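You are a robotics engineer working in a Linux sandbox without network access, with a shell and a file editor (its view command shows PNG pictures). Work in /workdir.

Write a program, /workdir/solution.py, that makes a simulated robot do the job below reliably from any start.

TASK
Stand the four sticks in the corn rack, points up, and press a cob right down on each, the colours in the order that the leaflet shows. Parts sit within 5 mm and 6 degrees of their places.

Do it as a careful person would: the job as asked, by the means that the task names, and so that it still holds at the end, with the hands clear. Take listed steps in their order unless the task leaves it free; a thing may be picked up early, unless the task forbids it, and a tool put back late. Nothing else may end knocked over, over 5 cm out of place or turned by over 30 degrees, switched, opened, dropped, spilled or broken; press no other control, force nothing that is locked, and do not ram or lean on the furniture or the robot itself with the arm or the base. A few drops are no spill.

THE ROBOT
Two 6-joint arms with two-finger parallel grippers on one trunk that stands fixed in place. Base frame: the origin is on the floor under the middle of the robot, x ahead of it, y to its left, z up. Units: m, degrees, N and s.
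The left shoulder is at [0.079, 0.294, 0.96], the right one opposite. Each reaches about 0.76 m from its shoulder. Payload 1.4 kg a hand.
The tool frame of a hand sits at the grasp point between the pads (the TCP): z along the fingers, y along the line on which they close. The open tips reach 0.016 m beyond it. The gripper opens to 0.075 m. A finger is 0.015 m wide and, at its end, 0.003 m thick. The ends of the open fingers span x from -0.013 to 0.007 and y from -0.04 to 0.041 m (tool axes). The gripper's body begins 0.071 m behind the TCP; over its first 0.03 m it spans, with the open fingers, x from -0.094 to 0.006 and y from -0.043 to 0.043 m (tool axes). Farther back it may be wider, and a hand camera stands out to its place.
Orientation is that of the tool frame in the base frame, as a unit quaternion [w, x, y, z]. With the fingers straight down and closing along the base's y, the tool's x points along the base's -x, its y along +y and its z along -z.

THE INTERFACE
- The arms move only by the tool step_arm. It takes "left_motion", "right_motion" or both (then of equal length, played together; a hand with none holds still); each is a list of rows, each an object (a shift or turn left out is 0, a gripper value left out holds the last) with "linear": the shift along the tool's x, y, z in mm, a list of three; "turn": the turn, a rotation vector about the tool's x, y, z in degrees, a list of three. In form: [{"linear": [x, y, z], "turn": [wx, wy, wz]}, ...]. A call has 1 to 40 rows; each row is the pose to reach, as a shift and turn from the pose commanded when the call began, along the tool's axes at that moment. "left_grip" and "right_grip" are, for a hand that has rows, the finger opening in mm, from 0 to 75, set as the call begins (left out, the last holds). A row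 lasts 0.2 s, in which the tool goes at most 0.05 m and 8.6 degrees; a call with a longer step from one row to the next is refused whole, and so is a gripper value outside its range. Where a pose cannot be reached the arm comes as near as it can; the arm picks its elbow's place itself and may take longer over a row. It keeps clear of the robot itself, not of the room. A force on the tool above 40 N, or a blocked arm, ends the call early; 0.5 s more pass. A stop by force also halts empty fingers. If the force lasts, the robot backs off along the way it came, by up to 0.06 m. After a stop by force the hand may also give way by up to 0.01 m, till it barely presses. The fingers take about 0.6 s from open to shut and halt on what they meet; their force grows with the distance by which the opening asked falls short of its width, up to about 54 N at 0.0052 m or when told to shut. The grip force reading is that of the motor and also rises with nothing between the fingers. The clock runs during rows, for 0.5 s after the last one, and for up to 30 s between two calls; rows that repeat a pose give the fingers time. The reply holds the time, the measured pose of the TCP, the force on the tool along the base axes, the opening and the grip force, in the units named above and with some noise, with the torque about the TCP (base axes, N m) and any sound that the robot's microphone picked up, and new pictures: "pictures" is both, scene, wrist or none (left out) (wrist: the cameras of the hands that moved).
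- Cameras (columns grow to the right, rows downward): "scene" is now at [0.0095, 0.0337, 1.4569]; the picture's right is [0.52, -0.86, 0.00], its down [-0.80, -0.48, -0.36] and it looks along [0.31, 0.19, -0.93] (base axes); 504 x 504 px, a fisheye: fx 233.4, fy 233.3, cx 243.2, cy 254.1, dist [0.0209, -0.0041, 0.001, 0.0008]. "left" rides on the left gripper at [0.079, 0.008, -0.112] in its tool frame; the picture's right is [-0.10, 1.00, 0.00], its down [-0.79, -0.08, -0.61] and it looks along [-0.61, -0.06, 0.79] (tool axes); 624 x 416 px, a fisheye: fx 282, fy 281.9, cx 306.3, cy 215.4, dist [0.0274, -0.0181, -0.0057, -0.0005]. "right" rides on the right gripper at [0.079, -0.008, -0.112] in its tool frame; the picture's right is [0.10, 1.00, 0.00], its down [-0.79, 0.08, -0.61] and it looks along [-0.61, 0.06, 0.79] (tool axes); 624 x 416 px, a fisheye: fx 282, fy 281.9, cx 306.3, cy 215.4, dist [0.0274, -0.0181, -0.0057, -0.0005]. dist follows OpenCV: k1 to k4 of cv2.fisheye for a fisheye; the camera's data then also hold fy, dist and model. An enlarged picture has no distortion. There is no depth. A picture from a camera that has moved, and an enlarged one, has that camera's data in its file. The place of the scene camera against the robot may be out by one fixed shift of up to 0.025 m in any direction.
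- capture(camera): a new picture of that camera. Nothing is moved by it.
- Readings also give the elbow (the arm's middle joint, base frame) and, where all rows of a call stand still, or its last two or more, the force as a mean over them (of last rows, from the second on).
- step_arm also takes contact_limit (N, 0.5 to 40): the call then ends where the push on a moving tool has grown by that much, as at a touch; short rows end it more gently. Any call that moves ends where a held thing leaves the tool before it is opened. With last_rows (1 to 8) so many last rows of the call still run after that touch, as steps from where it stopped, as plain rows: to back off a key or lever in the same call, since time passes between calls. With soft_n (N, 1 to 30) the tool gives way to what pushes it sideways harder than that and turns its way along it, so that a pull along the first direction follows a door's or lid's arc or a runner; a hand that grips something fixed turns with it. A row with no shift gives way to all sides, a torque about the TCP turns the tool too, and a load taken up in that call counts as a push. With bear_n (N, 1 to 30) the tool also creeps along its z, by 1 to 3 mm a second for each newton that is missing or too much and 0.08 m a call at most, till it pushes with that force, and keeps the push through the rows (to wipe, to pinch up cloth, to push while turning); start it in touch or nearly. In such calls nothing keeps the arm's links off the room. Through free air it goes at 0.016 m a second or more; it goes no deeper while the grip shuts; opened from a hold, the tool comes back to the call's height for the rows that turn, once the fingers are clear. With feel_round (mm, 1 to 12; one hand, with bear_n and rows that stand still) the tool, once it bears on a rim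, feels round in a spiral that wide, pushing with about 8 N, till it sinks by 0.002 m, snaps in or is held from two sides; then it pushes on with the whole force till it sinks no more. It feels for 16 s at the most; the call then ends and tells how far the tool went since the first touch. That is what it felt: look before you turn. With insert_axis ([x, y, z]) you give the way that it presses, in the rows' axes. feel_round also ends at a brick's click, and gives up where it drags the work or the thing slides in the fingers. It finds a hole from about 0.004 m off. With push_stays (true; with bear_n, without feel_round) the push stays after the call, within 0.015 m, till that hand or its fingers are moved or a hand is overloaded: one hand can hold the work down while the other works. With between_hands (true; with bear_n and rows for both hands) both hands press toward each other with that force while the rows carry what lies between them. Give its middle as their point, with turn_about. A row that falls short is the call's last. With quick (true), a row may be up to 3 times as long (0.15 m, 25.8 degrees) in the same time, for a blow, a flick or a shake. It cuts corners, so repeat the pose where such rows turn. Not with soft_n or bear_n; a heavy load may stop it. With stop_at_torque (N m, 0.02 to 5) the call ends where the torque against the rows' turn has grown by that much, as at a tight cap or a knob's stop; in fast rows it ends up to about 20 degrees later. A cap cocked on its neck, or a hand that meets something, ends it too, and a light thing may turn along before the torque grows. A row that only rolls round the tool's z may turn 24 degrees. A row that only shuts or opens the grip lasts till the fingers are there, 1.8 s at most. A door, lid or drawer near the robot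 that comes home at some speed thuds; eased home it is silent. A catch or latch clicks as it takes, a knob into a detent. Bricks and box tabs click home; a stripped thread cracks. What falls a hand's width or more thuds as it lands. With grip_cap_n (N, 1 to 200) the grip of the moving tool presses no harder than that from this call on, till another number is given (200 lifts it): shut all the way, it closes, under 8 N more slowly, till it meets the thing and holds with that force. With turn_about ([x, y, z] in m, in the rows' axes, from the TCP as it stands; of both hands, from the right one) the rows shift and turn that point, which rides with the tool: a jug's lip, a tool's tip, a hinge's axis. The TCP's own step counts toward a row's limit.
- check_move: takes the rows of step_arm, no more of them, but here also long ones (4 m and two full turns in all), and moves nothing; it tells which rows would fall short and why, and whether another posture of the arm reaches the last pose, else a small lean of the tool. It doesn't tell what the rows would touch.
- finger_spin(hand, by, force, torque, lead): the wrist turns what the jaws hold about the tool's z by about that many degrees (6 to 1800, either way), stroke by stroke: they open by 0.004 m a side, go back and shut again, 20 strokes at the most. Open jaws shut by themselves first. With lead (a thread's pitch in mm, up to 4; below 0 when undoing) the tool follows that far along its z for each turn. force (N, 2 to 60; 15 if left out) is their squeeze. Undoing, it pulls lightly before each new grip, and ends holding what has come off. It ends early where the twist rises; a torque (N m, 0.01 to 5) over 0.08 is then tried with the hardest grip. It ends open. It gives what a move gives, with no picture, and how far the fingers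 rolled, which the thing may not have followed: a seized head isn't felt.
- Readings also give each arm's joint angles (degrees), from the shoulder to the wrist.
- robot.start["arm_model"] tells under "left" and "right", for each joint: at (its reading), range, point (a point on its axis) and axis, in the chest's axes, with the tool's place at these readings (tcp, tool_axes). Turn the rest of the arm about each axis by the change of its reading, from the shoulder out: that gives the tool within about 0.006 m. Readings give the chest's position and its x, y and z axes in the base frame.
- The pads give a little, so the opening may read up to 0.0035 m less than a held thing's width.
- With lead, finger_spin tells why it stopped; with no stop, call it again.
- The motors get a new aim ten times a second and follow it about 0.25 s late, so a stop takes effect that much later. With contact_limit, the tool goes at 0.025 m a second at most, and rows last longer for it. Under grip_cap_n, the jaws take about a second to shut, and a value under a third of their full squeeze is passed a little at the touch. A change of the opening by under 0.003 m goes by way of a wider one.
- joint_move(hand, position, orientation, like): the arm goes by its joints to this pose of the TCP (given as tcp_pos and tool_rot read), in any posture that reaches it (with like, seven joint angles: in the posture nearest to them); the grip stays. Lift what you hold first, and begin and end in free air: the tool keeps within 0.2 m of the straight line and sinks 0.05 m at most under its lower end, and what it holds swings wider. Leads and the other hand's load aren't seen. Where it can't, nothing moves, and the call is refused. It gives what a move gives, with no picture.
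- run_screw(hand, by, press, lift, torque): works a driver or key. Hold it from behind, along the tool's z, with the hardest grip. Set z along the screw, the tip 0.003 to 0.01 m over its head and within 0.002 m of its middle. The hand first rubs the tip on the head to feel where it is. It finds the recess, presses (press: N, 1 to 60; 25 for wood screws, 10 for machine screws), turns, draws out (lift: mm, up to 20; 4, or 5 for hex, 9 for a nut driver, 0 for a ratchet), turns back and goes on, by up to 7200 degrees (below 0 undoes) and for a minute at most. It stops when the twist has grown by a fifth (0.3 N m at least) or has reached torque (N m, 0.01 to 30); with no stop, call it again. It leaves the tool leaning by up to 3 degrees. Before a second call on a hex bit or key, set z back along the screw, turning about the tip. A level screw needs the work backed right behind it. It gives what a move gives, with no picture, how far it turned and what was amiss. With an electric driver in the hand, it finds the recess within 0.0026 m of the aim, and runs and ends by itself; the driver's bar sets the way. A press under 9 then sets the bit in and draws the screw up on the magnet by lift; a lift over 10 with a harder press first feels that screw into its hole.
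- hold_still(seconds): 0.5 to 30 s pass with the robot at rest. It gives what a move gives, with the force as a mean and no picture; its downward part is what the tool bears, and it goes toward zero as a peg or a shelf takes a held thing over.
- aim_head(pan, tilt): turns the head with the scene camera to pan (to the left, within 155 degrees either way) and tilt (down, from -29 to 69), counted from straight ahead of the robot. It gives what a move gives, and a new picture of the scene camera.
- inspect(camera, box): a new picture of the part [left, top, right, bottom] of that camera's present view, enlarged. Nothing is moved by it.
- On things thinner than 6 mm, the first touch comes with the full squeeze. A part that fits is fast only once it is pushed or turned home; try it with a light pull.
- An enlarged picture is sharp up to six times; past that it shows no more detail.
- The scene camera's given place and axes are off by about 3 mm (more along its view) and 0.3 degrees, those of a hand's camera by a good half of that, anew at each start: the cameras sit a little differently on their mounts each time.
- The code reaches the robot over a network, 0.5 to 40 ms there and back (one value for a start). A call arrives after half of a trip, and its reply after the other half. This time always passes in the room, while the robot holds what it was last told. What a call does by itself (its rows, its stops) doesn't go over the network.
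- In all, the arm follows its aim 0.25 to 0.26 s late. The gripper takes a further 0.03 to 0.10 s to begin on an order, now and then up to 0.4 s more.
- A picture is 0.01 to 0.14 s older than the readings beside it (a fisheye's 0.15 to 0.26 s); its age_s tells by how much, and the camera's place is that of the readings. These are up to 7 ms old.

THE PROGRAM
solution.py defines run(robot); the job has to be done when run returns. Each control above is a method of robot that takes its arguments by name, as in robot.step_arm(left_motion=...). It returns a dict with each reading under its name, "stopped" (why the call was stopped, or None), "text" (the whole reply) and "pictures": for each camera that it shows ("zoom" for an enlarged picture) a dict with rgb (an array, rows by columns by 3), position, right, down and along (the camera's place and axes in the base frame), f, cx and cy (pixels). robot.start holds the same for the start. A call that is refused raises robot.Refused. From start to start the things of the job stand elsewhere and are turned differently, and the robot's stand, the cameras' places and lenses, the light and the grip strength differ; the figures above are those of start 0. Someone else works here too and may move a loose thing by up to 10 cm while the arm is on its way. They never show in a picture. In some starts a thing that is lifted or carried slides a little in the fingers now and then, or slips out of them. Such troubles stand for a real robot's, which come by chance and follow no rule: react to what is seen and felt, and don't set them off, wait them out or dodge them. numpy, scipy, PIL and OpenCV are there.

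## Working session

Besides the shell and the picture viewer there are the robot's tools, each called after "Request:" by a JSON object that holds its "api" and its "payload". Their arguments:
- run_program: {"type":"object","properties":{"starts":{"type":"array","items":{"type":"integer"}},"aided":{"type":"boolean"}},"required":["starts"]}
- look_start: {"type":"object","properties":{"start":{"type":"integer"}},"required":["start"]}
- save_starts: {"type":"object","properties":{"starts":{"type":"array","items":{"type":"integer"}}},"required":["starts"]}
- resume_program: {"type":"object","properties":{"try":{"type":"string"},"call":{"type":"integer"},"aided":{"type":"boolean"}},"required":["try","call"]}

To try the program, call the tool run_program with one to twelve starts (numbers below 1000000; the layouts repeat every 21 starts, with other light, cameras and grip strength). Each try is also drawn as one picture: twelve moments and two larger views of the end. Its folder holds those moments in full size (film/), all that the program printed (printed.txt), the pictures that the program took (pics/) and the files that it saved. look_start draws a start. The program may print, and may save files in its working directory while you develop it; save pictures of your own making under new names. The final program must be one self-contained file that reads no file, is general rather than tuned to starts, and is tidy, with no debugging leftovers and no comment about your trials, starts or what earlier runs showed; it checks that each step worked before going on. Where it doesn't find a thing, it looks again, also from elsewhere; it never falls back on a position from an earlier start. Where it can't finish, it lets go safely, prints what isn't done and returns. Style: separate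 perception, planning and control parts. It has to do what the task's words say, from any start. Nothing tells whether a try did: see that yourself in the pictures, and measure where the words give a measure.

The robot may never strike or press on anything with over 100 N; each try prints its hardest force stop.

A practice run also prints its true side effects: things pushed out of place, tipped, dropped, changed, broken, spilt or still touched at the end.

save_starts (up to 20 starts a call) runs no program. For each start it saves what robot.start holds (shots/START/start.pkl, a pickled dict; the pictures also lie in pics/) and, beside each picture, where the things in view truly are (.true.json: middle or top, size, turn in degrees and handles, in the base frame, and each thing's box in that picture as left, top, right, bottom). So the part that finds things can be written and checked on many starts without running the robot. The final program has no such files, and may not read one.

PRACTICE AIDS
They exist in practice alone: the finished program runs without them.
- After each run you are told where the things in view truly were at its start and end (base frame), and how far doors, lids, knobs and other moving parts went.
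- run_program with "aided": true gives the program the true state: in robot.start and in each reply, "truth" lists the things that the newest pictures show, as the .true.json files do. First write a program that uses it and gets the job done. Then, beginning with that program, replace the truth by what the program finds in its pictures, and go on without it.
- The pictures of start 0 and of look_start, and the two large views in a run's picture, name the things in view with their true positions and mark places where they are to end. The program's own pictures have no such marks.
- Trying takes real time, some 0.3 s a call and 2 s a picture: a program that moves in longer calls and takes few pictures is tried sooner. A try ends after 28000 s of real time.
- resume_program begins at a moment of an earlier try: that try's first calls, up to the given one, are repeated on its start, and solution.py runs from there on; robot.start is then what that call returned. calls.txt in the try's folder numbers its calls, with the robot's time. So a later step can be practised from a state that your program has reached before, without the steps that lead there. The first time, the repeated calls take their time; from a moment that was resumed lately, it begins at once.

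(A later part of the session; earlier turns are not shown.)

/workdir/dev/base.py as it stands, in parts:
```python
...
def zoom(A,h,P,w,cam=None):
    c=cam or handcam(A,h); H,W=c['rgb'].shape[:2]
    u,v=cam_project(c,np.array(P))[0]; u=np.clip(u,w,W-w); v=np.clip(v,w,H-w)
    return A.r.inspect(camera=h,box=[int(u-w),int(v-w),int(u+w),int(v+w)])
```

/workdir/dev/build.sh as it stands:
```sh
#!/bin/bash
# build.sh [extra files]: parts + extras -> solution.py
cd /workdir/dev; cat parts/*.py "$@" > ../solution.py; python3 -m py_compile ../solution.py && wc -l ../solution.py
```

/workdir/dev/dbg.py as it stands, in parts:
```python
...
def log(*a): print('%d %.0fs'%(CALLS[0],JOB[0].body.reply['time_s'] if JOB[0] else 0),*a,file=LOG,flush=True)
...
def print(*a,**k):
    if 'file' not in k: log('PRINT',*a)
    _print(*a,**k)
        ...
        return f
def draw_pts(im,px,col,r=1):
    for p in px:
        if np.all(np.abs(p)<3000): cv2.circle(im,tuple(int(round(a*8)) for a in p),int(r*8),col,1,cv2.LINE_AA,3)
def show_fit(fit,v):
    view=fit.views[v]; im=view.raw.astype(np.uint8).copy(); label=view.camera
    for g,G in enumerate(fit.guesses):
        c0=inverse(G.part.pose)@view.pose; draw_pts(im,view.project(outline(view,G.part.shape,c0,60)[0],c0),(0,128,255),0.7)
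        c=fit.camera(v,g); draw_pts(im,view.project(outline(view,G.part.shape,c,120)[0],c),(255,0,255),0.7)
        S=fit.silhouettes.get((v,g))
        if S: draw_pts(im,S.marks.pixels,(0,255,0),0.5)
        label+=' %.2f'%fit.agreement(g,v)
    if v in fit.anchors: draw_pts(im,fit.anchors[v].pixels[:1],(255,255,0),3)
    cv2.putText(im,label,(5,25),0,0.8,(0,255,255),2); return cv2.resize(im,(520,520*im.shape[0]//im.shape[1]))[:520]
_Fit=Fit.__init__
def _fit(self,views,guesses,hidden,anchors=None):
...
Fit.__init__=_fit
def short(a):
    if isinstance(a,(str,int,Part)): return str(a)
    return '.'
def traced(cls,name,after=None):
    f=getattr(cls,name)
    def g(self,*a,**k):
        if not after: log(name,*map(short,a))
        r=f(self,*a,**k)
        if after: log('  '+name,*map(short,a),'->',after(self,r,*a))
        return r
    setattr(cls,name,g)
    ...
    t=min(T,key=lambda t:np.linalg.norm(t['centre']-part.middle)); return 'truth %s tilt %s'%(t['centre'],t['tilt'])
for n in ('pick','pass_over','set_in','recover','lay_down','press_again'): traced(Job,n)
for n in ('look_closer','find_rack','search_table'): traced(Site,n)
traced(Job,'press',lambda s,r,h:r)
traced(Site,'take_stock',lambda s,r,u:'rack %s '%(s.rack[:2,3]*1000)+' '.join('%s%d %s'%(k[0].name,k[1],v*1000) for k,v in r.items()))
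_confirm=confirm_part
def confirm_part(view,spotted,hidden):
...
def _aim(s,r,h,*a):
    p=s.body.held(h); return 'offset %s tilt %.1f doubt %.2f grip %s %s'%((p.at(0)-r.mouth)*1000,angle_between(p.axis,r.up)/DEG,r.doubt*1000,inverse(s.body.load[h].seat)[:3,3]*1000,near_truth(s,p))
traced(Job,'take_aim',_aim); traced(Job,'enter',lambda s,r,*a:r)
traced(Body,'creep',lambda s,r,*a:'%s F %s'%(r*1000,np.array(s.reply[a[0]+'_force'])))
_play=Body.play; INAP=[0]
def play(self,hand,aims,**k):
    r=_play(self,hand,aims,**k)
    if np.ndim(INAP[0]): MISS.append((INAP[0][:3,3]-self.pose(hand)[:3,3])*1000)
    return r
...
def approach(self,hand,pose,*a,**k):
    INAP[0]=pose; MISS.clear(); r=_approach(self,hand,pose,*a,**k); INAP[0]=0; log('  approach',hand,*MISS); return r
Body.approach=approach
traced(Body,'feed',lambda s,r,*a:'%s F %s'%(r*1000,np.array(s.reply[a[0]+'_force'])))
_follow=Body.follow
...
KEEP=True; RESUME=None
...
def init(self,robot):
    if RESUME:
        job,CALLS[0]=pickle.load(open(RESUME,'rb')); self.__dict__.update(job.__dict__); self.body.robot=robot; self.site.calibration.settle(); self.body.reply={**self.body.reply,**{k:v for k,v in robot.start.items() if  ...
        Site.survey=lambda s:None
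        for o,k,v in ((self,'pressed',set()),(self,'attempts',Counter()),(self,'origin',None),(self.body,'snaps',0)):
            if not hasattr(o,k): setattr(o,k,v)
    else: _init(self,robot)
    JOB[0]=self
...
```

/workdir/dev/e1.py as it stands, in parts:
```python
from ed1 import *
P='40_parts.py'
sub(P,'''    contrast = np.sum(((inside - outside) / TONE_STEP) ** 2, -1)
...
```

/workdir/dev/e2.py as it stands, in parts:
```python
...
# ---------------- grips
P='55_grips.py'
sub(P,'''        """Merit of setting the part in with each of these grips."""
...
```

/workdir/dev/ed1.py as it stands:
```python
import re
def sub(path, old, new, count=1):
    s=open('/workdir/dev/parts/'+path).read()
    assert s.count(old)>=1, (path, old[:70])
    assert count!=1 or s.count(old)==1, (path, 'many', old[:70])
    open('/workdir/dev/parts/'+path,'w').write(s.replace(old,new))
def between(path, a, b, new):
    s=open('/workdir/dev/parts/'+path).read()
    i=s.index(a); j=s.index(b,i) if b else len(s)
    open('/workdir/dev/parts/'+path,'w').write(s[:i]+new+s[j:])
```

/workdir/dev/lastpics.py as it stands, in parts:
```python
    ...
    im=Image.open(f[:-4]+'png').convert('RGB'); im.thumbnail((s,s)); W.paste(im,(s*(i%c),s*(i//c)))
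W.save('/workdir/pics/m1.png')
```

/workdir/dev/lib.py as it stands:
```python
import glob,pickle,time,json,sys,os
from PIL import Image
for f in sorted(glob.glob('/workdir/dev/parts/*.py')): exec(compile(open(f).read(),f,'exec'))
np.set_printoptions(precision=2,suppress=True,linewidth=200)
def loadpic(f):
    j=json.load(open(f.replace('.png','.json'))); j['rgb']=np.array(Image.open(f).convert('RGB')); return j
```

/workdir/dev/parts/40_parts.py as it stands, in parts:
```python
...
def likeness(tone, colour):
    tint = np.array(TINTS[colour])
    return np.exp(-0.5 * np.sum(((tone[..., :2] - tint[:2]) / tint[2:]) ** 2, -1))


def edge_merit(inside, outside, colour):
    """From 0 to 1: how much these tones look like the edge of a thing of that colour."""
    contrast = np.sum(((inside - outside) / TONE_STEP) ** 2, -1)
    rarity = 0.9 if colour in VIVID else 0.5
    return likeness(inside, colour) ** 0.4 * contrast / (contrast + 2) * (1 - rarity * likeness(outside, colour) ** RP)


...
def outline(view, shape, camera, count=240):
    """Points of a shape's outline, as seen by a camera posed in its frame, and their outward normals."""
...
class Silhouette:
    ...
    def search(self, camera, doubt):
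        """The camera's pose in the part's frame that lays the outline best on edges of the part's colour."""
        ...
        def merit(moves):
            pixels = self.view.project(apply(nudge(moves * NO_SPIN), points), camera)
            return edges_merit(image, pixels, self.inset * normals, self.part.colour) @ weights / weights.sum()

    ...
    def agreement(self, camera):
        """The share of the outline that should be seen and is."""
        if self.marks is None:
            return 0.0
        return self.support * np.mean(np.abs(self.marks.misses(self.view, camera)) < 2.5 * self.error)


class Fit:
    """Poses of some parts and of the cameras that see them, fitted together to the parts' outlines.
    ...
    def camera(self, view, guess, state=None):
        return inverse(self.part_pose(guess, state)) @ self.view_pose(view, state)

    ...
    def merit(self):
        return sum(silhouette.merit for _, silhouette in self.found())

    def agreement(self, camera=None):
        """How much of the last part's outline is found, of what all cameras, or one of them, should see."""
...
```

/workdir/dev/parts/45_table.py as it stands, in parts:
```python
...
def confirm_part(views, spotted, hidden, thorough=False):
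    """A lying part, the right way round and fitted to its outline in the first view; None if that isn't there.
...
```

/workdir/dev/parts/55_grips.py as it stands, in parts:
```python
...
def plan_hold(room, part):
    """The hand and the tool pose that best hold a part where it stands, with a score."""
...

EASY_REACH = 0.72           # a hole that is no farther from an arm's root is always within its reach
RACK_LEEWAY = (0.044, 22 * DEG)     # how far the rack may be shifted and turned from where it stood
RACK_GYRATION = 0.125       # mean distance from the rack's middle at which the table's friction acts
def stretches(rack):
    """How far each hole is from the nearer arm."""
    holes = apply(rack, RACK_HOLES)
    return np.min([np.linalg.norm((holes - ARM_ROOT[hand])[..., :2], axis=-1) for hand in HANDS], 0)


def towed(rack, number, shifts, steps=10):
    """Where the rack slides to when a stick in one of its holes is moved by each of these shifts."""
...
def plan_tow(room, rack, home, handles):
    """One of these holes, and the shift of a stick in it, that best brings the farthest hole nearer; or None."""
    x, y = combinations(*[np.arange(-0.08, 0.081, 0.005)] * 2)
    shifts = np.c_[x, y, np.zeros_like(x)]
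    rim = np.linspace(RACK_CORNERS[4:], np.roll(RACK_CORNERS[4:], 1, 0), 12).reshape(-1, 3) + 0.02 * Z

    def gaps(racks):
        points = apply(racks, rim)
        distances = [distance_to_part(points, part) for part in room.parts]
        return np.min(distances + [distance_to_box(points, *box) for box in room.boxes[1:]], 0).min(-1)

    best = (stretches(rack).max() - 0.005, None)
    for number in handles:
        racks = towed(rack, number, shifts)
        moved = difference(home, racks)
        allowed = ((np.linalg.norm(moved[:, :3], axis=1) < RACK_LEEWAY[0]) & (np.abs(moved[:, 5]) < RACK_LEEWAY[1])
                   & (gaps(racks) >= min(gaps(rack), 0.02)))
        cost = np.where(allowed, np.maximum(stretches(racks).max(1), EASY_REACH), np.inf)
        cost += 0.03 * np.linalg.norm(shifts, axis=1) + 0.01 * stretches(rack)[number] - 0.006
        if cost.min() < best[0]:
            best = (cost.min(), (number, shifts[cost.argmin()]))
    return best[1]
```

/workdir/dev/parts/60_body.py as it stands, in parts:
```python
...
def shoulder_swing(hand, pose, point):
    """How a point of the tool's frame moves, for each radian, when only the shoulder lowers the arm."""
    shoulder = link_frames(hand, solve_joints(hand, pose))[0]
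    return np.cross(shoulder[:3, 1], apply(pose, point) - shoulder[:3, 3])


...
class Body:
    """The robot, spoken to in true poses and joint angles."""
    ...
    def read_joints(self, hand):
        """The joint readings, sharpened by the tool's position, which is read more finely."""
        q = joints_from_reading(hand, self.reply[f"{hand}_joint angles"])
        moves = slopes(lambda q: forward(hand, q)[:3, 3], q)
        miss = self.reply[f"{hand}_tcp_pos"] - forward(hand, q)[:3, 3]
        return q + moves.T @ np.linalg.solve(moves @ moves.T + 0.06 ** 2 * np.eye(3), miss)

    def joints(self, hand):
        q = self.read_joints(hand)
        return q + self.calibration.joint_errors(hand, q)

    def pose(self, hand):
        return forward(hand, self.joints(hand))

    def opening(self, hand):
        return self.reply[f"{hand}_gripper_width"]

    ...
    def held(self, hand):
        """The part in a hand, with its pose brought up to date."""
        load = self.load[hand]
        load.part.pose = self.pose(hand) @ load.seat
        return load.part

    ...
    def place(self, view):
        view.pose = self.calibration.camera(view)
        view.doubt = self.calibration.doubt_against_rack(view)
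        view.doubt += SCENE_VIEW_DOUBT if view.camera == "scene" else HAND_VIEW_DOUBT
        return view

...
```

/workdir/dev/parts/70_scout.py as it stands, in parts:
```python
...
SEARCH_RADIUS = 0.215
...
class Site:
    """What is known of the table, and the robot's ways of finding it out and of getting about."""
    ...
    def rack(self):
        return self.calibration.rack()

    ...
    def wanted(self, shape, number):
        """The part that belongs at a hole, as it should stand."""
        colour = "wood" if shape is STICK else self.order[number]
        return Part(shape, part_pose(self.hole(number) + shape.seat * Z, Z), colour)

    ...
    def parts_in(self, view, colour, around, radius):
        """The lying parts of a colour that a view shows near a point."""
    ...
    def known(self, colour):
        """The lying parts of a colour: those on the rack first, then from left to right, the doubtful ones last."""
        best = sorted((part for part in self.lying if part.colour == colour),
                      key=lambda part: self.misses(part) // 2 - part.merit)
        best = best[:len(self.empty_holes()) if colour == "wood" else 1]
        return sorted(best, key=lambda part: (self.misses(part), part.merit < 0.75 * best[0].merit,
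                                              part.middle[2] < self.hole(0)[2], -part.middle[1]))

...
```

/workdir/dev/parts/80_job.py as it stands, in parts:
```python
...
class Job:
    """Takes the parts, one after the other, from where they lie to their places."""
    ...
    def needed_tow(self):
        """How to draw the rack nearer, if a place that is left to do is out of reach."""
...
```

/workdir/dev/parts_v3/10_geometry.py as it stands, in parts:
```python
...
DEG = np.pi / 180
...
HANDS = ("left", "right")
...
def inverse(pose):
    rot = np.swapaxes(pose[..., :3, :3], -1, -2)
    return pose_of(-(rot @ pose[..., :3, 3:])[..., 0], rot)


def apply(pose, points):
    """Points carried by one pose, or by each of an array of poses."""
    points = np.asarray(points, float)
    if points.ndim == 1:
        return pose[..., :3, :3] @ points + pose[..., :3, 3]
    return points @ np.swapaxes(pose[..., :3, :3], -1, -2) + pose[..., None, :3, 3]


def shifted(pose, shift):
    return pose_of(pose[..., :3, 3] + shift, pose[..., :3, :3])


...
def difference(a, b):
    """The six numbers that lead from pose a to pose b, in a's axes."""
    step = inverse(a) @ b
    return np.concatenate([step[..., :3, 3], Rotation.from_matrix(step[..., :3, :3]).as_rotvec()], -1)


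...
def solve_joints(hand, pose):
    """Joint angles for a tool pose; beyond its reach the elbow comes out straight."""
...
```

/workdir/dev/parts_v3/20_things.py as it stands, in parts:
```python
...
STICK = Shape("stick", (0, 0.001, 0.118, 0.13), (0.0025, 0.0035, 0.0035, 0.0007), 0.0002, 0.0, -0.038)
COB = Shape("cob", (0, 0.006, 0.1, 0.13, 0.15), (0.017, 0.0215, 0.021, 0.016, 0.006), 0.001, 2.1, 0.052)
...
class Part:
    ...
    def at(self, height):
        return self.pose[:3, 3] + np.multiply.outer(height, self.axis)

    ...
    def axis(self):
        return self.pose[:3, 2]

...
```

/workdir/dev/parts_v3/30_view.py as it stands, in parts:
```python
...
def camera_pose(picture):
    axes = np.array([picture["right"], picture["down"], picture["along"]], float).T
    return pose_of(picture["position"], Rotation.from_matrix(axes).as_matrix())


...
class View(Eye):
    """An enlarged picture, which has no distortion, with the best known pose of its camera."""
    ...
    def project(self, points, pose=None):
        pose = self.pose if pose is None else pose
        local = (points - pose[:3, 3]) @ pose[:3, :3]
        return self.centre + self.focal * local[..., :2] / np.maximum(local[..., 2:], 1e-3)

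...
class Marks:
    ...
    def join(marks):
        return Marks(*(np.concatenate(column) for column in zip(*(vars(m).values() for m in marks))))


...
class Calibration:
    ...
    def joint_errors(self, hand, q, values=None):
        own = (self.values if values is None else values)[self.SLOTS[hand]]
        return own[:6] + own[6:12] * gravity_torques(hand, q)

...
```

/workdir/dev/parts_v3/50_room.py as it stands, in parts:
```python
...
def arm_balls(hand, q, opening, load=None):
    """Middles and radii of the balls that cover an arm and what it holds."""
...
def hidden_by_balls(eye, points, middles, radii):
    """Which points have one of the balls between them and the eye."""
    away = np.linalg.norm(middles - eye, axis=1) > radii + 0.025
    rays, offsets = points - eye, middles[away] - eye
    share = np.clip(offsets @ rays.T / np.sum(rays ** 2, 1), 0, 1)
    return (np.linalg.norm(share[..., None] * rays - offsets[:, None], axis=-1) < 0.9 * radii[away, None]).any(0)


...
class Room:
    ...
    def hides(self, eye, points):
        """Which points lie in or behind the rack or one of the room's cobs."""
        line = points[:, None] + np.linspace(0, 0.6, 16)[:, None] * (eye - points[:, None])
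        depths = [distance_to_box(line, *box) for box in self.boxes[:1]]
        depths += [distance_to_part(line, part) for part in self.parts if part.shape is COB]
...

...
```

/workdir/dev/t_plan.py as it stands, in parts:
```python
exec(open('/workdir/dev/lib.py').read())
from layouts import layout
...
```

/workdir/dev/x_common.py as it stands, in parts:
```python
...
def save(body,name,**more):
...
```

```bash
cd /workdir/dev; cat > e3.py <<'E'
s=open('dbg.py').read()
i=s.index('def show_fit'); j=s.index('def short(')
s=s[:i]+'''def show_fit(fit,view):
    im=view.raw.astype(np.uint8).copy(); label=view.camera
    for G in fit.guesses:
        c0=inverse(G.part.pose)@view.pose; draw_pts(im,view.project(outline(view,G.part.shape,c0,60)[0],c0),(0,128,255),0.7)
        c=fit.camera(view,G); draw_pts(im,view.project(outline(view,G.part.shape,c,120)[0],c),(255,0,255),0.7)
        S=fit.silhouettes[view,G]
        if S.marks is not None: draw_pts(im,S.marks.pixels,(0,255,0),0.5)
        label+=' %.2f'%S.agreement(c)
    if view in fit.anchors: draw_pts(im,fit.anchors[view].pixels[:1],(255,255,0),3)
    cv2.putText(im,label,(5,25),0,0.8,(0,255,255),2); return cv2.resize(im,(520,520*im.shape[0]//im.shape[1]))[:520]
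_Fit=Fit.__init__
def _fit(self,views,guesses,hidden,anchors=None):
    _Fit(self,views,guesses,hidden,anchors)
    if all(v.camera=='scene' for v in views) and (abs(guesses[0].part.axis[2])<0.5 or self.agreement()>0.85): return
    NFIT[0]+=1; ims=[show_fit(self,v) for v in views]; h=min(i.shape[0] for i in ims)
    Image.fromarray(np.concatenate([i[:h] for i in ims],1)).save('fit%03d.jpg'%NFIT[0],quality=85)
    mv=lambda o:self.roots[o]@self.state[self.slots[o]]*([1000]*3+[57]*3)
    log('    fit%03d'%NFIT[0],''.join(v.camera[0]+'*'*(v in self.anchors) for v in views),'m%.2f'%self.merit(),*['%s %s %s'%(G.part,' '.join('%.2f/%d'%(self.silhouettes[v,G].agreement(self.camera(v,G)),self.silhouettes[v,G].exposure) for v in views),mv(G)[:5]) for G in guesses],
        'views',*[mv(v)[:3] for v in views if len(views)>1])
    if KEEP: pickle.dump((views,guesses,anchors,{h:(JOB[0].body.joints(h),JOB[0].body.opening(h)) for h in HANDS},JOB[0].site.room()),open('fit%03d.pkl'%NFIT[0],'wb'))
Fit.__init__=_fit
'''+s[j:]
s=s.replace("'lay_down','press_again'): traced(Job,n)","'lay_down','press_again','take_hold','draw_rack'): traced(Job,n)\ntraced(Job,'reach',lambda s,r,h,t:'%s F %s'%((t[:3,3]-s.body.pose(h)[:3,3])*1000,np.array(s.body.reply[h+'_force'])))\ntraced(Site,'look_again',lambda s,r,p,h:'%.1f at %s rise %.0f'%(r*1000,p.middle*1000,np.arcsin(p.axis[2])/DEG))\n_tow=plan_tow\ndef plan_tow(*a):\n    r=_tow(*a); log('  plan_tow',r and (r[0],r[1]*1000),stretches(a[1])*1000); return r")
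i=s.index('_confirm=confirm_part'); j=s.index('_learn=')
s=s[:i]+s[j:]
s=s.replace("""traced(Job,'enter',lambda s,r,*a:r)""","""traced(Job,'enter',lambda s,r,*a:r)
def _dip(s,r,h,*a): return (s.held(h).at(0)-AIM[0].mouth)*1000
AIM=[None]; _enter=Job.enter
def enter(self,hand,aim): AIM[0]=aim; r=_enter(self,hand,aim); AIM[0]=None; return r
Job.enter=enter; traced(Body,'dip',_dip)""")
s=s.replace("traced(Body,'creep',lambda s,r,*a:'%s F %s'%(r*1000,np.array(s.reply[a[0]+'_force'])))\n","")
s=s.replace("MISS.append((INAP[0][:3,3]-self.pose(hand)[:3,3])*1000)","MISS.append((apply(INAP[0],INAP[1])-apply(self.pose(hand),INAP[1]))*1000)").replace("INAP=[0]","INAP=[0,0]")
s=s.replace("INAP[0]=pose; MISS.clear()","INAP[0]=pose; INAP[1]=a[2] if len(a)>2 else np.zeros(3); MISS.clear()")
s=s.replace("traced(Body,'feed',lambda s,r,*a:'%s F %s'%(r*1000,np.array(s.reply[a[0]+'_force'])))","""_feed=Body.feed
def feed(self,hand,shift,**k):
    g=self.pose(hand)[:3,3]+shift; _feed(self,hand,shift,**k)
    if self.load[hand]: log('  feed',hand,shift*1000,'short',(g-self.pose(hand)[:3,3])*1000,'F',np.array(self.reply[hand+'_force']),_dip(self,0,hand) if AIM[0] else '')
Body.feed=feed""")
s=s.replace("""    p=s.body.held(h); return 'offset %s tilt %.1f doubt %.2f grip %s %s'%((p.at(0)-r.mouth)*1000,""","""    p=s.body.held(h); w=shoulder_swing(h,s.body.pose(h),s.body.load[h].seat[:3,3]); o=p.at(0)-r.mouth; o[:2]-=(o[2]+0.0005)*w[:2]/w[2]
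    return 'offset %s tilt %.1f doubt %.2f grip %s %s'%(o*1000,""")
s=s.replace("(self,'origin',None),","(self,'origin',None),(self,'tow',None),(self,'rack_home',None),(self.site,'missed',[]),")
s=s.replace("'rack %s '%(s.rack[:2,3]*1000)","'rack %s %.1f '%(s.rack[:2,3]*1000,s.calibration.values[45]/DEG)")
open('dbg.py','w').write(s)
E
python3 e3.py; ./build.sh dbg.py
cat > ld.py <<'E'
exec(open('/workdir/dev/lib.py').read())
import types,copyreg
_s=open('/workdir/dev/dbg.py').read(); exec(_s[_s.index('def draw_pts'):_s.index('_Fit=Fit')])
def sheet(ims,cols,size=None,out='/workdir/pics/m1.png'):
    size=size or 1600//cols; rows=(len(ims)+cols-1)//cols; W=np.zeros((rows*size,cols*size,3),np.uint8)
    for i,im in enumerate(ims):
        k=size/max(im.shape[:2]); im=cv2.resize(im,None,fx=k,fy=k,interpolation=cv2.INTER_AREA); W[i//cols*size:i//cols*size+im.shape[0],i%cols*size:i%cols*size+im.shape[1]]=im[:size,:size]
    Image.fromarray(W).save(out)
_m=sys.modules['sol']=types.ModuleType('sol')
def _shape(n): return STICK if n=='stick' else COB
for _c in [c for c in list(globals().values()) if isinstance(c,type)]+[_shape]: setattr(_m,_c.__name__,_c)
def loadfit(run,n):
    views,guesses,anchors,arms,room=pickle.load(open(sorted(glob.glob('/workdir/runs/*%s/fit%03d.pkl'%(run,n)))[-1],'rb'))
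    anchors={views[k] if isinstance(k,int) else k:v for k,v in (anchors or {}).items()}
    def hidden(view,part,pts):
        r=replace(room,parts=[p for p in room.parts if np.linalg.norm(p.middle-part.middle)>0.03])
        return np.any([r.hides(view.eye,pts)]+[hidden_by_balls(view.eye,pts,*arm_balls(h,*arms[h])) for h in HANDS],0)
    return views,guesses,hidden,anchors
def loadstate(run,name): return pickle.load(open(sorted(glob.glob('/workdir/runs/*%s/state_%s*.pkl'%(run,name)))[-1],'rb'))[0]
def loadview(run,n,job):
    pic=loadpic(sorted(glob.glob('/workdir/runs/*%s/pics/%03d_zoom.png'%(run,n)))[-1])
    if pic['position'][2]>1.35: return job.body.place(View('scene',pic,None))
    return lambda hand: job.body.place(View(hand,pic,solve_joints(hand,camera_pose(pic)@inverse(job.body.mounts[hand]))))
E
cat > t_viv.py <<'E'
exec(open('/workdir/dev/ld.py').read())
import re
rows=[]
for run in sys.argv[1:]:
  for l in open(glob.glob('/workdir/runs/032_start%s/log.txt'%run)[0]):
    m=re.search(r'fit(\d+) .*(purple|red) cob agree',l)
    if not m or (int(m[1])%3 and run!='114'): continue
    views,guesses,hidden,anchors=loadfit('032_start'+run,int(m[1])); out=[]
    for VIVID,RP in (((),1),(('red','purple'),1),(('red','purple'),0.4)):
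        f=Fit(views,guesses,hidden,anchors); out.append(f)
    print(run,m[1],m[2],''.join(v.camera[0] for v in views),' | '.join(' '.join('%.2f'%f.agreement(v.camera) for v in views)+' m%.2f d%.1f'%(f.merit(),1000*np.linalg.norm(f.pose()[:3,3]-out[0].pose()[:3,3])) for f in out),flush=True)
E
(python3 t_viv.py 114 105 > /tmp/v1.txt &  python3 t_viv.py 111 115 116 117 > /tmp/v2.txt; wait); cat /tmp/v1.txt /tmp/v2.txt | awk '{print}' | head -90
```

```text
2737 ../solution.py
114 076 purple l 0.82 m0.53 d0.0 | 0.80 m0.52 d0.1 | 0.78 m0.45 d1.9
114 077 purple l 0.51 m0.50 d0.0 | 0.45 m0.46 d0.9 | 0.42 m0.38 d1.3
114 078 purple l 0.90 m0.63 d0.0 | 0.85 m0.59 d1.2 | 0.84 m0.50 d0.7
114 079 purple lr 0.79 0.38 m0.75 d0.0 | 0.62 0.39 m0.66 d0.3 | 0.83 0.56 m0.61 d9.7
114 084 purple lr 0.73 0.42 m0.75 d0.0 | 0.69 0.36 m0.66 d0.4 | 0.76 0.92 m0.70 d18.7
114 089 purple l 0.91 m0.69 d0.0 | 0.91 m0.69 d0.0 | 0.91 m0.60 d0.1
114 090 purple l 0.92 m0.59 d0.0 | 0.86 m0.54 d0.2 | 0.82 m0.45 d0.3
114 091 purple l 0.80 m0.60 d0.0 | 0.91 m0.57 d2.6 | 0.91 m0.50 d2.6
114 092 purple lr 0.76 0.97 m1.16 d0.0 | 0.82 0.97 m1.23 d0.0 | 0.77 0.97 m1.01 d0.0
114 093 purple rl 0.97 0.96 m1.42 d0.0 | 0.97 0.96 m1.41 d0.0 | 0.97 0.96 m1.19 d0.1
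114 094 purple rl 0.96 0.96 m2.20 d0.0 | 0.97 0.96 m2.18 d0.0 | 0.95 0.96 m1.90 d0.1
114 095 purple rl 0.95 0.98 m2.19 d0.0 | 0.96 0.98 m2.18 d0.0 | 0.96 0.98 m1.90 d0.1
114 096 purple rls 0.97 0.90 0.87 m3.40 d0.0 | 0.97 0.90 0.86 m3.40 d0.0 | 0.97 0.90 0.82 m3.07 d0.0
114 097 purple rls 0.98 0.95 0.88 m3.83 d0.0 | 0.98 0.94 0.88 m3.82 d0.0 | 0.97 0.94 0.82 m3.43 d0.2
114 101 purple s 1.00 m0.92 d0.0 | 1.00 m0.92 d0.0 | 1.00 m0.87 d0.0
114 116 purple s 1.00 m0.92 d0.0 | 1.00 m0.92 d0.0 | 1.00 m0.87 d0.0
114 128 purple s 1.00 m0.92 d0.0 | 1.00 m0.92 d0.0 | 1.00 m0.87 d0.0
114 143 purple s 1.00 m0.92 d0.0 | 1.00 m0.92 d0.0 | 1.00 m0.87 d0.0
114 149 purple s 1.00 m0.90 d0.0 | 1.00 m0.90 d0.0 | 1.00 m0.85 d0.0
114 151 red l 0.95 m0.70 d0.0 | 0.95 m0.68 d0.1 | 0.88 m0.57 d16.2
114 152 red l 0.87 m0.67 d0.0 | 0.86 m0.63 d0.6 | 0.83 m0.53 d0.5
114 153 red l 0.83 m0.69 d0.0 | 0.81 m0.66 d0.1 | 0.80 m0.49 d0.4
114 154 red lr 0.75 0.95 m1.38 d0.0 | 0.79 0.95 m1.33 d0.2 | 0.64 0.97 m1.07 d1.1
114 155 red rl 0.97 0.97 m1.56 d0.0 | 0.97 0.97 m1.55 d0.0 | 0.97 0.96 m1.31 d0.1
114 156 red rl 0.96 0.97 m2.16 d0.0 | 0.96 0.97 m2.14 d0.0 | 0.94 0.97 m1.82 d0.1
114 157 red rls 0.96 0.98 0.94 m3.78 d0.0 | 0.96 0.98 0.94 m3.76 d0.0 | 0.97 0.98 0.93 m3.30 d0.2
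114 158 red rls 0.95 0.91 0.00 m3.23 d0.0 | 0.95 0.91 0.00 m3.21 d0.1 | 0.94 0.91 0.00 m2.81 d0.2
114 159 red rls 0.99 0.98 0.94 m4.22 d0.0 | 0.98 0.98 0.93 m4.19 d0.0 | 0.96 0.98 0.93 m3.66 d0.1
114 160 red rls 0.93 0.99 0.94 m4.08 d0.0 | 0.94 0.99 0.94 m4.05 d0.0 | 0.94 0.99 0.93 m3.57 d0.1
114 162 purple s 1.00 m0.90 d0.0 | 1.00 m0.90 d0.0 | 1.00 m0.85 d0.0
114 164 red s 1.00 m0.93 d0.0 | 1.00 m0.93 d0.0 | 1.00 m0.83 d0.0
105 057 purple l 1.00 m0.84 d0.0 | 1.00 m0.83 d0.0 | 1.00 m0.69 d0.1
105 060 purple lr 0.98 0.00 m1.25 d0.0 | 0.98 0.00 m1.25 d0.0 | 0.98 0.00 m1.06 d0.0
105 063 purple lrs 0.99 1.00 0.96 m4.11 d0.0 | 0.99 1.00 0.96 m4.09 d0.0 | 0.99 1.00 0.96 m3.57 d0.0
105 084 red l 1.00 m0.89 d0.0 | 1.00 m0.88 d0.0 | 1.00 m0.74 d0.0
105 087 red lr 0.99 0.98 m2.88 d0.0 | 0.99 0.98 m2.87 d0.0 | 0.96 0.98 m2.50 d0.1
105 090 purple s 1.00 m0.89 d0.0 | 1.00 m0.89 d0.0 | 1.00 m0.88 d0.0
111 057 purple l 0.82 m0.66 d0.0 | 0.78 m0.61 d0.5 | 0.74 m0.48 d0.9
111 063 purple s 0.00 m0.00 d0.0 | 0.00 m0.00 d0.0 | 0.00 m0.00 d0.0
111 066 purple l 1.00 m0.80 d0.0 | 1.00 m0.79 d0.0 | 1.00 m0.68 d0.2
111 072 purple s 1.00 m0.89 d0.0 | 1.00 m0.89 d0.0 | 1.00 m0.86 d0.0
111 081 purple s 1.00 m0.88 d0.0 | 1.00 m0.88 d0.0 | 1.00 m0.85 d0.0
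111 084 red l 0.82 m0.72 d0.0 | 0.73 m0.68 d2.0 | 0.70 m0.55 d1.0
111 087 red lr 0.98 0.00 m1.41 d0.0 | 0.97 0.00 m1.41 d0.0 | 0.94 0.00 m1.24 d0.2
111 090 red lrs 0.98 0.00 0.98 m2.28 d0.0 | 0.98 0.00 0.98 m2.27 d0.0 | 0.96 0.00 0.98 m2.04 d0.3
111 093 red lrs 0.98 0.00 0.97 m2.28 d0.0 | 0.98 0.00 0.97 m2.27 d0.0 | 0.96 0.00 0.97 m2.05 d0.0
111 096 purple s 1.00 m0.88 d0.0 | 1.00 m0.88 d0.0 | 1.00 m0.85 d0.0
111 099 red lr 0.98 0.00 m1.44 d0.0 | 0.98 0.00 m1.44 d0.2 | 0.97 0.00 m1.27 d0.2
111 102 red lrs 1.00 0.00 0.98 m2.30 d0.0 | 1.00 0.00 0.98 m2.29 d0.0 | 0.98 0.00 0.98 m2.06 d0.1
111 105 red lrs 0.99 0.00 0.99 m2.30 d0.0 | 0.99 0.00 0.99 m2.29 d0.0 | 0.99 0.00 0.99 m2.06 d0.1
111 108 purple s 1.00 m0.88 d0.0 | 1.00 m0.88 d0.0 | 1.00 m0.85 d0.0
111 114 red s 0.00 m0.00 d0.0 | 0.00 m0.00 d0.0 | 0.00 m0.00 d0.0
111 117 red l 0.95 m0.74 d0.0 | 0.95 m0.73 d0.0 | 0.92 m0.62 d0.2
111 123 red lr 0.99 0.97 m1.51 d0.0 | 0.99 0.97 m1.49 d0.0 | 0.96 0.97 m1.31 d0.1
111 126 purple s 1.00 m0.88 d0.0 | 1.00 m0.88 d0.0 | 1.00 m0.84 d0.0
111 129 red l 1.00 m0.92 d0.0 | 1.00 m0.91 d0.0 | 0.99 m0.80 d0.0
111 132 red lr 0.98 0.97 m2.91 d0.0 | 0.98 0.96 m2.90 d0.0 | 0.96 0.96 m2.53 d0.0
115 072 purple l 0.87 m0.66 d0.0 | 0.80 m0.62 d0.4 | 0.71 m0.50 d3.0
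115 075 purple lr 0.97 0.98 m2.67 d0.0 | 0.97 0.98 m2.67 d0.0 | 0.97 0.98 m2.33 d0.1
115 087 purple s 1.00 m0.89 d0.0 | 1.00 m0.89 d0.0 | 1.00 m0.87 d0.0
115 090 red l 0.88 m0.70 d0.0 | 0.87 m0.66 d0.3 | 0.84 m0.54 d0.3
115 093 red rl 0.99 0.99 m1.61 d0.0 | 0.99 0.99 m1.60 d0.0 | 0.99 0.98 m1.40 d0.1
115 096 red rls 0.98 0.97 0.98 m3.83 d0.0 | 0.98 0.97 0.98 m3.79 d0.0 | 0.98 0.97 0.98 m3.34 d0.1
116 057 purple l 0.80 m0.65 d0.0 | 0.76 m0.60 d0.9 | 0.72 m0.45 d0.9
116 060 purple lr 0.97 0.99 m2.79 d0.0 | 0.97 0.99 m2.78 d0.1 | 0.97 0.99 m2.47 d0.0
116 075 red l 0.88 m0.74 d0.0 | 0.80 m0.70 d0.3 | 0.81 m0.57 d0.9
116 078 red lr 0.99 0.99 m2.81 d0.0 | 0.99 0.98 m2.80 d0.0 | 0.98 0.99 m2.41 d0.1
116 081 purple s 1.00 m0.90 d0.0 | 1.00 m0.90 d0.0 | 1.00 m0.87 d0.0
117 075 purple l 0.90 m0.63 d0.0 | 0.81 m0.59 d0.3 | 0.68 m0.43 d12.9
117 078 purple lr 0.99 0.97 m2.81 d0.0 | 0.99 0.97 m2.79 d0.0 | 0.98 0.97 m2.44 d0.0
117 159 red l 1.00 m0.86 d0.0 | 1.00 m0.85 d0.0 | 1.00 m0.74 d0.0
117 162 red lr 0.98 0.95 m2.88 d0.0 | 0.98 0.95 m2.87 d0.0 | 0.96 0.95 m2.54 d0.2
117 165 purple s 1.00 m0.90 d0.0 | 1.00 m0.90 d0.0 | 1.00 m0.88 d0.0
```

```bash
cd /workdir/dev; cat > e4.py <<'E'
from ed1 import *
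P='40_parts.py'
sub(P,'''    rarity = 0.9 if colour in VIVID else 0.5
    return likeness(inside, colour) ** 0.4 * contrast / (contrast + 2) * (1 - rarity * likeness(outside, colour) ** RP)''',
'''    alike = likeness(outside, colour)
    within = 0.9 * np.sqrt(alike) if colour in VIVID else 0.5 * alike
    return likeness(inside, colour) ** 0.4 * contrast / (contrast + 2) * (1 - within)''')
sub(P,'''RP=1.0
''','')
E
python3 e4.py; ./build.sh dbg.py; for r in 107 111 114; do echo == $r; grep -n -B3 "not where it was" ../runs/032_start$r/log.txt | cut -c1-150 | head -6; done; grep -n -B2 "fit076" ../runs/032_start114/log.txt | cut -c1-120;  ls ../runs/032_start113/pics | grep -v json | sed -n '/^81[0-9]/p;/^82[0-9]/p' | tr '\n' ' '; sed -n '818,828p' ../runs/032_start113/calls.txt | cut -c1-120
```

```text
2737 ../solution.py
== 107
45-221 263s supply stick 1 real 490s
46-222 263s   find wood -> [[504, -135, 754], [487, -165, 754], [471, -196, 752]]
47-222 263s pick left stick .
48:228 276s PRINT stick 2: the stick is not where it was
--
54-242 284s supply stick 1 real 585s
== 111
360-1046 1264s supply cob 3 real 1958s
361-1047 1264s   find red -> [[531, 148, 765]]
362-1047 1264s pick left red cob .
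363:1053 1272s PRINT cob 4: the red cob is not where it was
== 114
277-975 1145s   find purple -> [[555, 154, 760]]
278-975 1145s pick left purple cob .
279:981 1160s     fit076 ['l'] purple cob agree 0.82 moved [-14.3  17.8  11.   14.8   9.1   0. ] views
822_zoom.png 823_zoom.png 824_zoom.png 825_zoom.png 826_zoom.png 827_zoom.png 828_zoom.png 829_zoom.png 818 933.0 s inspect
819 937.6 s step_arm
820 937.6 s check_move
821 937.7 s check_move
822 941.8 s step_arm
823 942.8 s hold_still
824 942.8 s inspect
825 944.8 s check_move
826 945.5 s step_arm
827 945.5 s check_move
828 946.2 s step_arm
```

```bash
cd /workdir/dev; cat >> ld.py <<'E'
def picof(run,call):
    d=sorted(glob.glob('/workdir/runs/*%s'%run))[-1]
    calls=[int(l.split()[0]) for l in open(d+'/calls.txt') if 'inspect' in l]
    pics=sorted(int(os.path.basename(f).split('_')[0]) for f in glob.glob(d+'/pics/*zoom.png'))
    assert len(calls)==len(pics),(len(calls),len(pics)); return pics[calls.index(call)]
E
cat > t_pick.py <<'E'
exec(open('/workdir/dev/ld.py').read())
import re
FITS=[]; _F=Fit.__init__
def _f(s,*a): _F(s,*a); FITS.append(s)
Fit.__init__=_f
ims=[]; show=sys.argv[1]=='show'
for spec in sys.argv[2:]:
    run,only=(spec.split(':')+[None])[:2]; run='032_start'+run
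    for l in open('/workdir/runs/%s/log.txt'%run):
        m=re.match(r'(\d+) \S+ supply (\w+) (\d)',l)
        if m: state='%s%s_%s'%(m[2],m[3],m[1])
        m=re.match(r'(\d+) \S+\s+find (\w+)',l)
        if m: call,colour=int(m[1]),m[2]
        m=re.match(r'(\d+) \S+ pick (\w+)',l)
        if not m or (only and call!=int(only)): continue
        hand=m[2]; job=loadstate(run,state); site=job.site; site.missed=[]
        calls=[int(k.split()[0]) for k in open('/workdir/runs/%s/calls.txt'%run) if 'inspect' in k]
        sv=loadview(run,picof(run,max(c for c in calls if c<=call)),job); hv=loadview(run,picof(run,min(c for c in calls if c>call)),job)(hand)
        old=site.known(colour)[0]; parts=site.parts_in(sv,colour,old.middle,SEARCH_RADIUS)
        if not parts: print(run,call,colour,'NOT IN SCENE'); continue
        part=min(parts,key=lambda p:np.linalg.norm(hv.project(p.middle)-hv.centre) if len(parts)>1 and 0 else np.linalg.norm(p.middle-old.middle))
        balls=arm_balls(hand,hv.joints+job.body.calibration.joint_errors(hand,hv.joints),0.075)
        def hidden(view,p,pts): return site.room(without=[q for q in site.lying if np.linalg.norm(q.middle-p.middle)<0.03]).hides(view.eye,pts)|hidden_by_balls(view.eye,pts,*balls)
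        FITS.clear(); t=time.time(); seen=confirm_part([hv,sv],part,hidden,True); best=max(FITS,key=Fit.merit)
        print(run[-3:],call,colour,len(parts),(part.middle*1000).round(),'->',seen and '%s rise %.0f ends %.0f'%((seen.middle*1000).round(),np.arcsin(seen.axis[2])/DEG,1000*np.linalg.norm(seen.ends-part.ends,axis=1).max()),'| %.2f %.2f/%d |'%(best.agreement(hand),best.agreement('scene'),best.silhouettes[sv,best.guesses[0]].exposure),' '.join('%.2f'%f.merit() for f in FITS),'%.1fs'%(time.time()-t),flush=True)
        if show: ims+=[show_fit(best,v) for v in (hv,sv)]
if show: sheet(ims,4)
E
python3 t_pick.py show 107:222 111:1047 114:975 113:818 113:839 114:1063 2>&1 | tail -12
```

```text
107 222 wood 3 [ 504. -136.  755.] -> [ 502. -140.  760.] rise 1 ends 7 | 0.96 0.00/0 | 0.43 0.38 1.0s
111 1047 red 1 [530. 148. 767.] -> None | 0.53 0.95/81 | 0.75 0.52 1.17 1.10 0.34 0.96 4.0s
114 975 purple 1 [556. 155. 760.] -> [551. 153. 765.] rise -0 ends 10 | 0.88 0.91/45 | 1.39 0.96 1.38 1.03 0.98 0.60 4.9s
113 818 white 1 [549.  69. 770.] -> [542.  67. 785.] rise 18 ends 37 | 0.95 1.00/64 | 0.97 0.86 1.19 1.13 1.09 0.55 4.8s
113 839 white 1 [549.  69. 770.] -> [542.  67. 786.] rise 18 ends 37 | 0.96 1.00/65 | 0.97 0.84 1.18 1.14 0.95 0.85 4.5s
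114 1063 purple 1 [565. 152. 762.] -> [561. 151. 765.] rise -0 ends 5 | 0.92 0.94/71 | 1.39 0.84 1.5s
```

View /workdir/pics/m1.png

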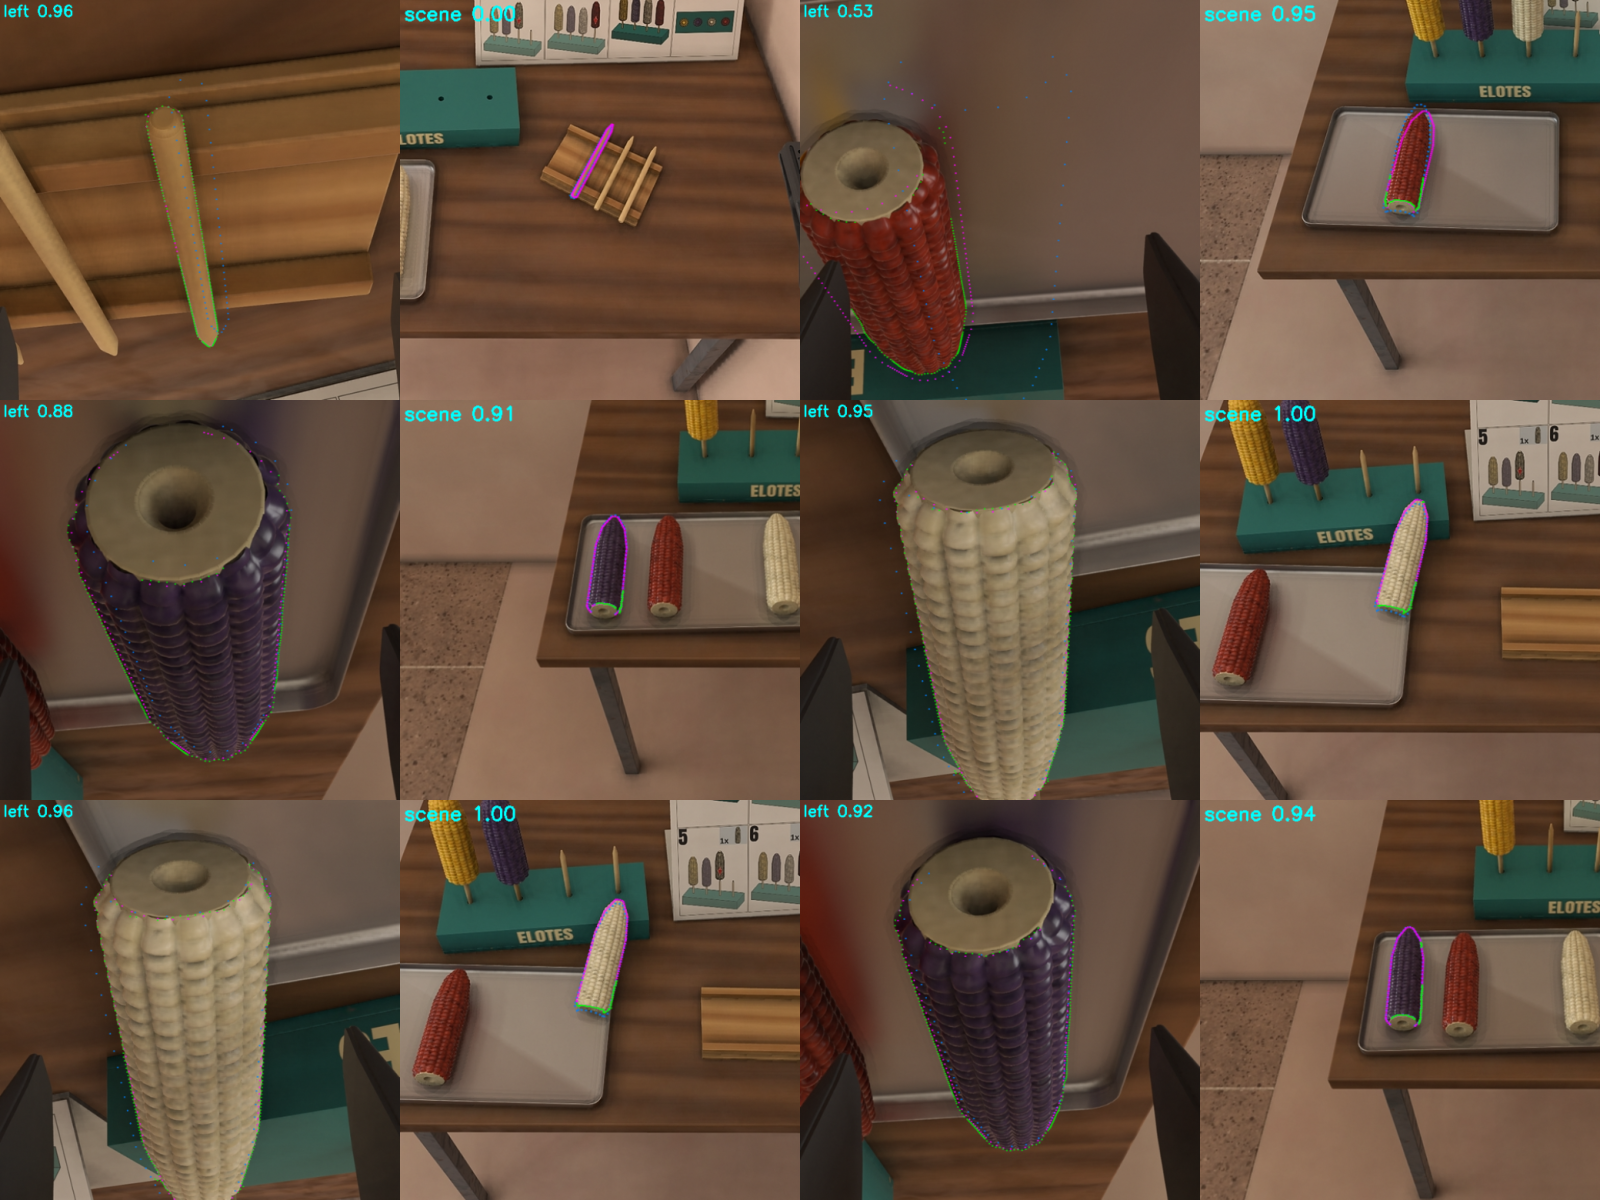

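```bash
cd /workdir/dev; (python3 t_pick.py no 105 106 108 109 115 > /tmp/p1.txt 2>&1 & python3 t_pick.py no 111 114 116 117 > /tmp/p2.txt 2>&1; wait); cat /tmp/p1.txt /tmp/p2.txt > /tmp/p.txt; wc -l < /tmp/p.txt; python3 - <<'E'
import re
for l in open('/tmp/p.txt'):
    m=re.search(r'ends (\d+) \| (\S+) \S+ \| (\S+) (\S+)',l)
    if not m or int(m[1])>14 or float(m[2])<0.88 or float(m[3])<1.1*float(m[4]): print(l.rstrip()[:170])
E
```

```text
62
106 244 wood 3 [ 530. -115.  754.] -> [ 526. -114.  756.] rise 0 ends 5 | 0.88 1.00/153 | 1.03 0.96 1.6s
Traceback (most recent call last):
  File "/workdir/dev/t_pick.py", line 17, in <module>
    calls=[int(k.split()[0]) for k in open('/workdir/runs/%s/calls.txt'%run) if 'inspect' in k]
                                      ~~~~^^^^^^^^^^^^^^^^^^^^^^^^^^^^^^^^^^
FileNotFoundError: [Errno 2] No such file or directory: '/workdir/runs/032_start108/calls.txt'
111 1047 red 1 [530. 148. 767.] -> None | 0.53 0.95/81 | 0.75 0.52 1.17 1.10 0.34 0.96 4.3s
```

```bash
cd /workdir/dev; cat > t_tow.py <<'E'
exec(open('/workdir/dev/ld.py').read())
for run,st,dxs in (('032_start110','stick0_93',(0,0.011,0.02)),('032_start108','stick0_',(0,0.005,0.01,0.02)),('032_start114','stick0_',(0,0.015))):
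    job=loadstate(run,st); site=job.site; R0=site.calibration.rack(); site.placed={}; job.pressed=set()
    for dx in dxs:
        Site.rack=shifted(R0,dx*X); job.rack_home=None; t=time.time(); tow=job.needed_tow(); room=site.room()
        def ease(): n=stretches(site.rack).argmax(); return '%.3f %.2f %.2f'%(stretches(site.rack).max(),*[plan_hold(site.room(without=site.lying),site.wanted(s,n))[2] for s in (STICK,COB)])
        print(run[-3:],site.rack[:2,3],ease(),tow and (tow[0],tow[1]*1000),'%.1fs'%(time.time()-t),end=' ')
        if tow: R=Site.rack; Site.rack=towed(R,tow[0],tow[1][None])[0]; print('->',ease(),difference(R,Site.rack)[[0,1,5]]*[1000,1000,57],end='')
        print()
E
python3 t_tow.py
```

```text
110 [0.71 0.19] 0.765 -0.10 0.61 (3, array([-30.,  40.,   0.])) 0.3s -> 0.726 0.51 1.00 [ 39.36 -19.46  -6.62]
110 [0.72 0.19] 0.776 -0.90 -0.20 (3, array([-45., -20.,   0.])) 0.3s -> 0.736 -0.02 1.00 [39.46 18.59  6.33]
110 [0.73 0.19] 0.785 -0.90 -0.90 (3, array([-45.,  -5.,   0.])) 0.3s -> 0.742 -0.18 0.97 [42.64  9.65  3.26]
108 [0.75 0.08] 0.738 0.69 1.00 None 0.4s 
108 [0.75 0.08] 0.742 0.57 1.00 None 0.4s 
108 [0.76 0.08] 0.747 0.42 0.95 None 0.4s 
108 [0.77 0.08] 0.756 0.11 0.77 None 0.4s 
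114 [ 0.74 -0.08] 0.726 0.89 1.00 None 0.6s 
114 [ 0.75 -0.08] 0.740 0.61 1.00 None 0.3s 
```

```bash
cd /workdir/dev; cat > e5.py <<'E'
from ed1 import *
P='55_grips.py'
sub(P,'RACK_LEEWAY = (0.044, 22 * DEG)','RACK_LEEWAY = (0.085, 24 * DEG)')
sub(P,'np.arange(-0.08, 0.081, 0.005)','np.arange(-0.12, 0.121, 0.005)')
sub(P,'EASY_REACH = 0.72 ','EASY_REACH = 0.715')
E
python3 e5.py; python3 t_tow.py | head -3
```

```text
110 [0.71 0.19] 0.765 -0.10 0.61 (3, array([-20., 100.,   0.])) 0.5s -> 0.713 0.91 1.00 [ 48.56 -58.04 -18.88]
110 [0.72 0.19] 0.776 -0.90 -0.20 (3, array([-30., 105.,   0.])) 0.4s -> 0.714 0.92 1.00 [ 59.53 -60.27 -19.01]
110 [0.73 0.19] 0.785 -0.90 -0.90 (3, array([-55.,  45.,   0.])) 0.3s -> 0.721 0.55 1.00 [ 64.73 -19.25  -6.11]
```

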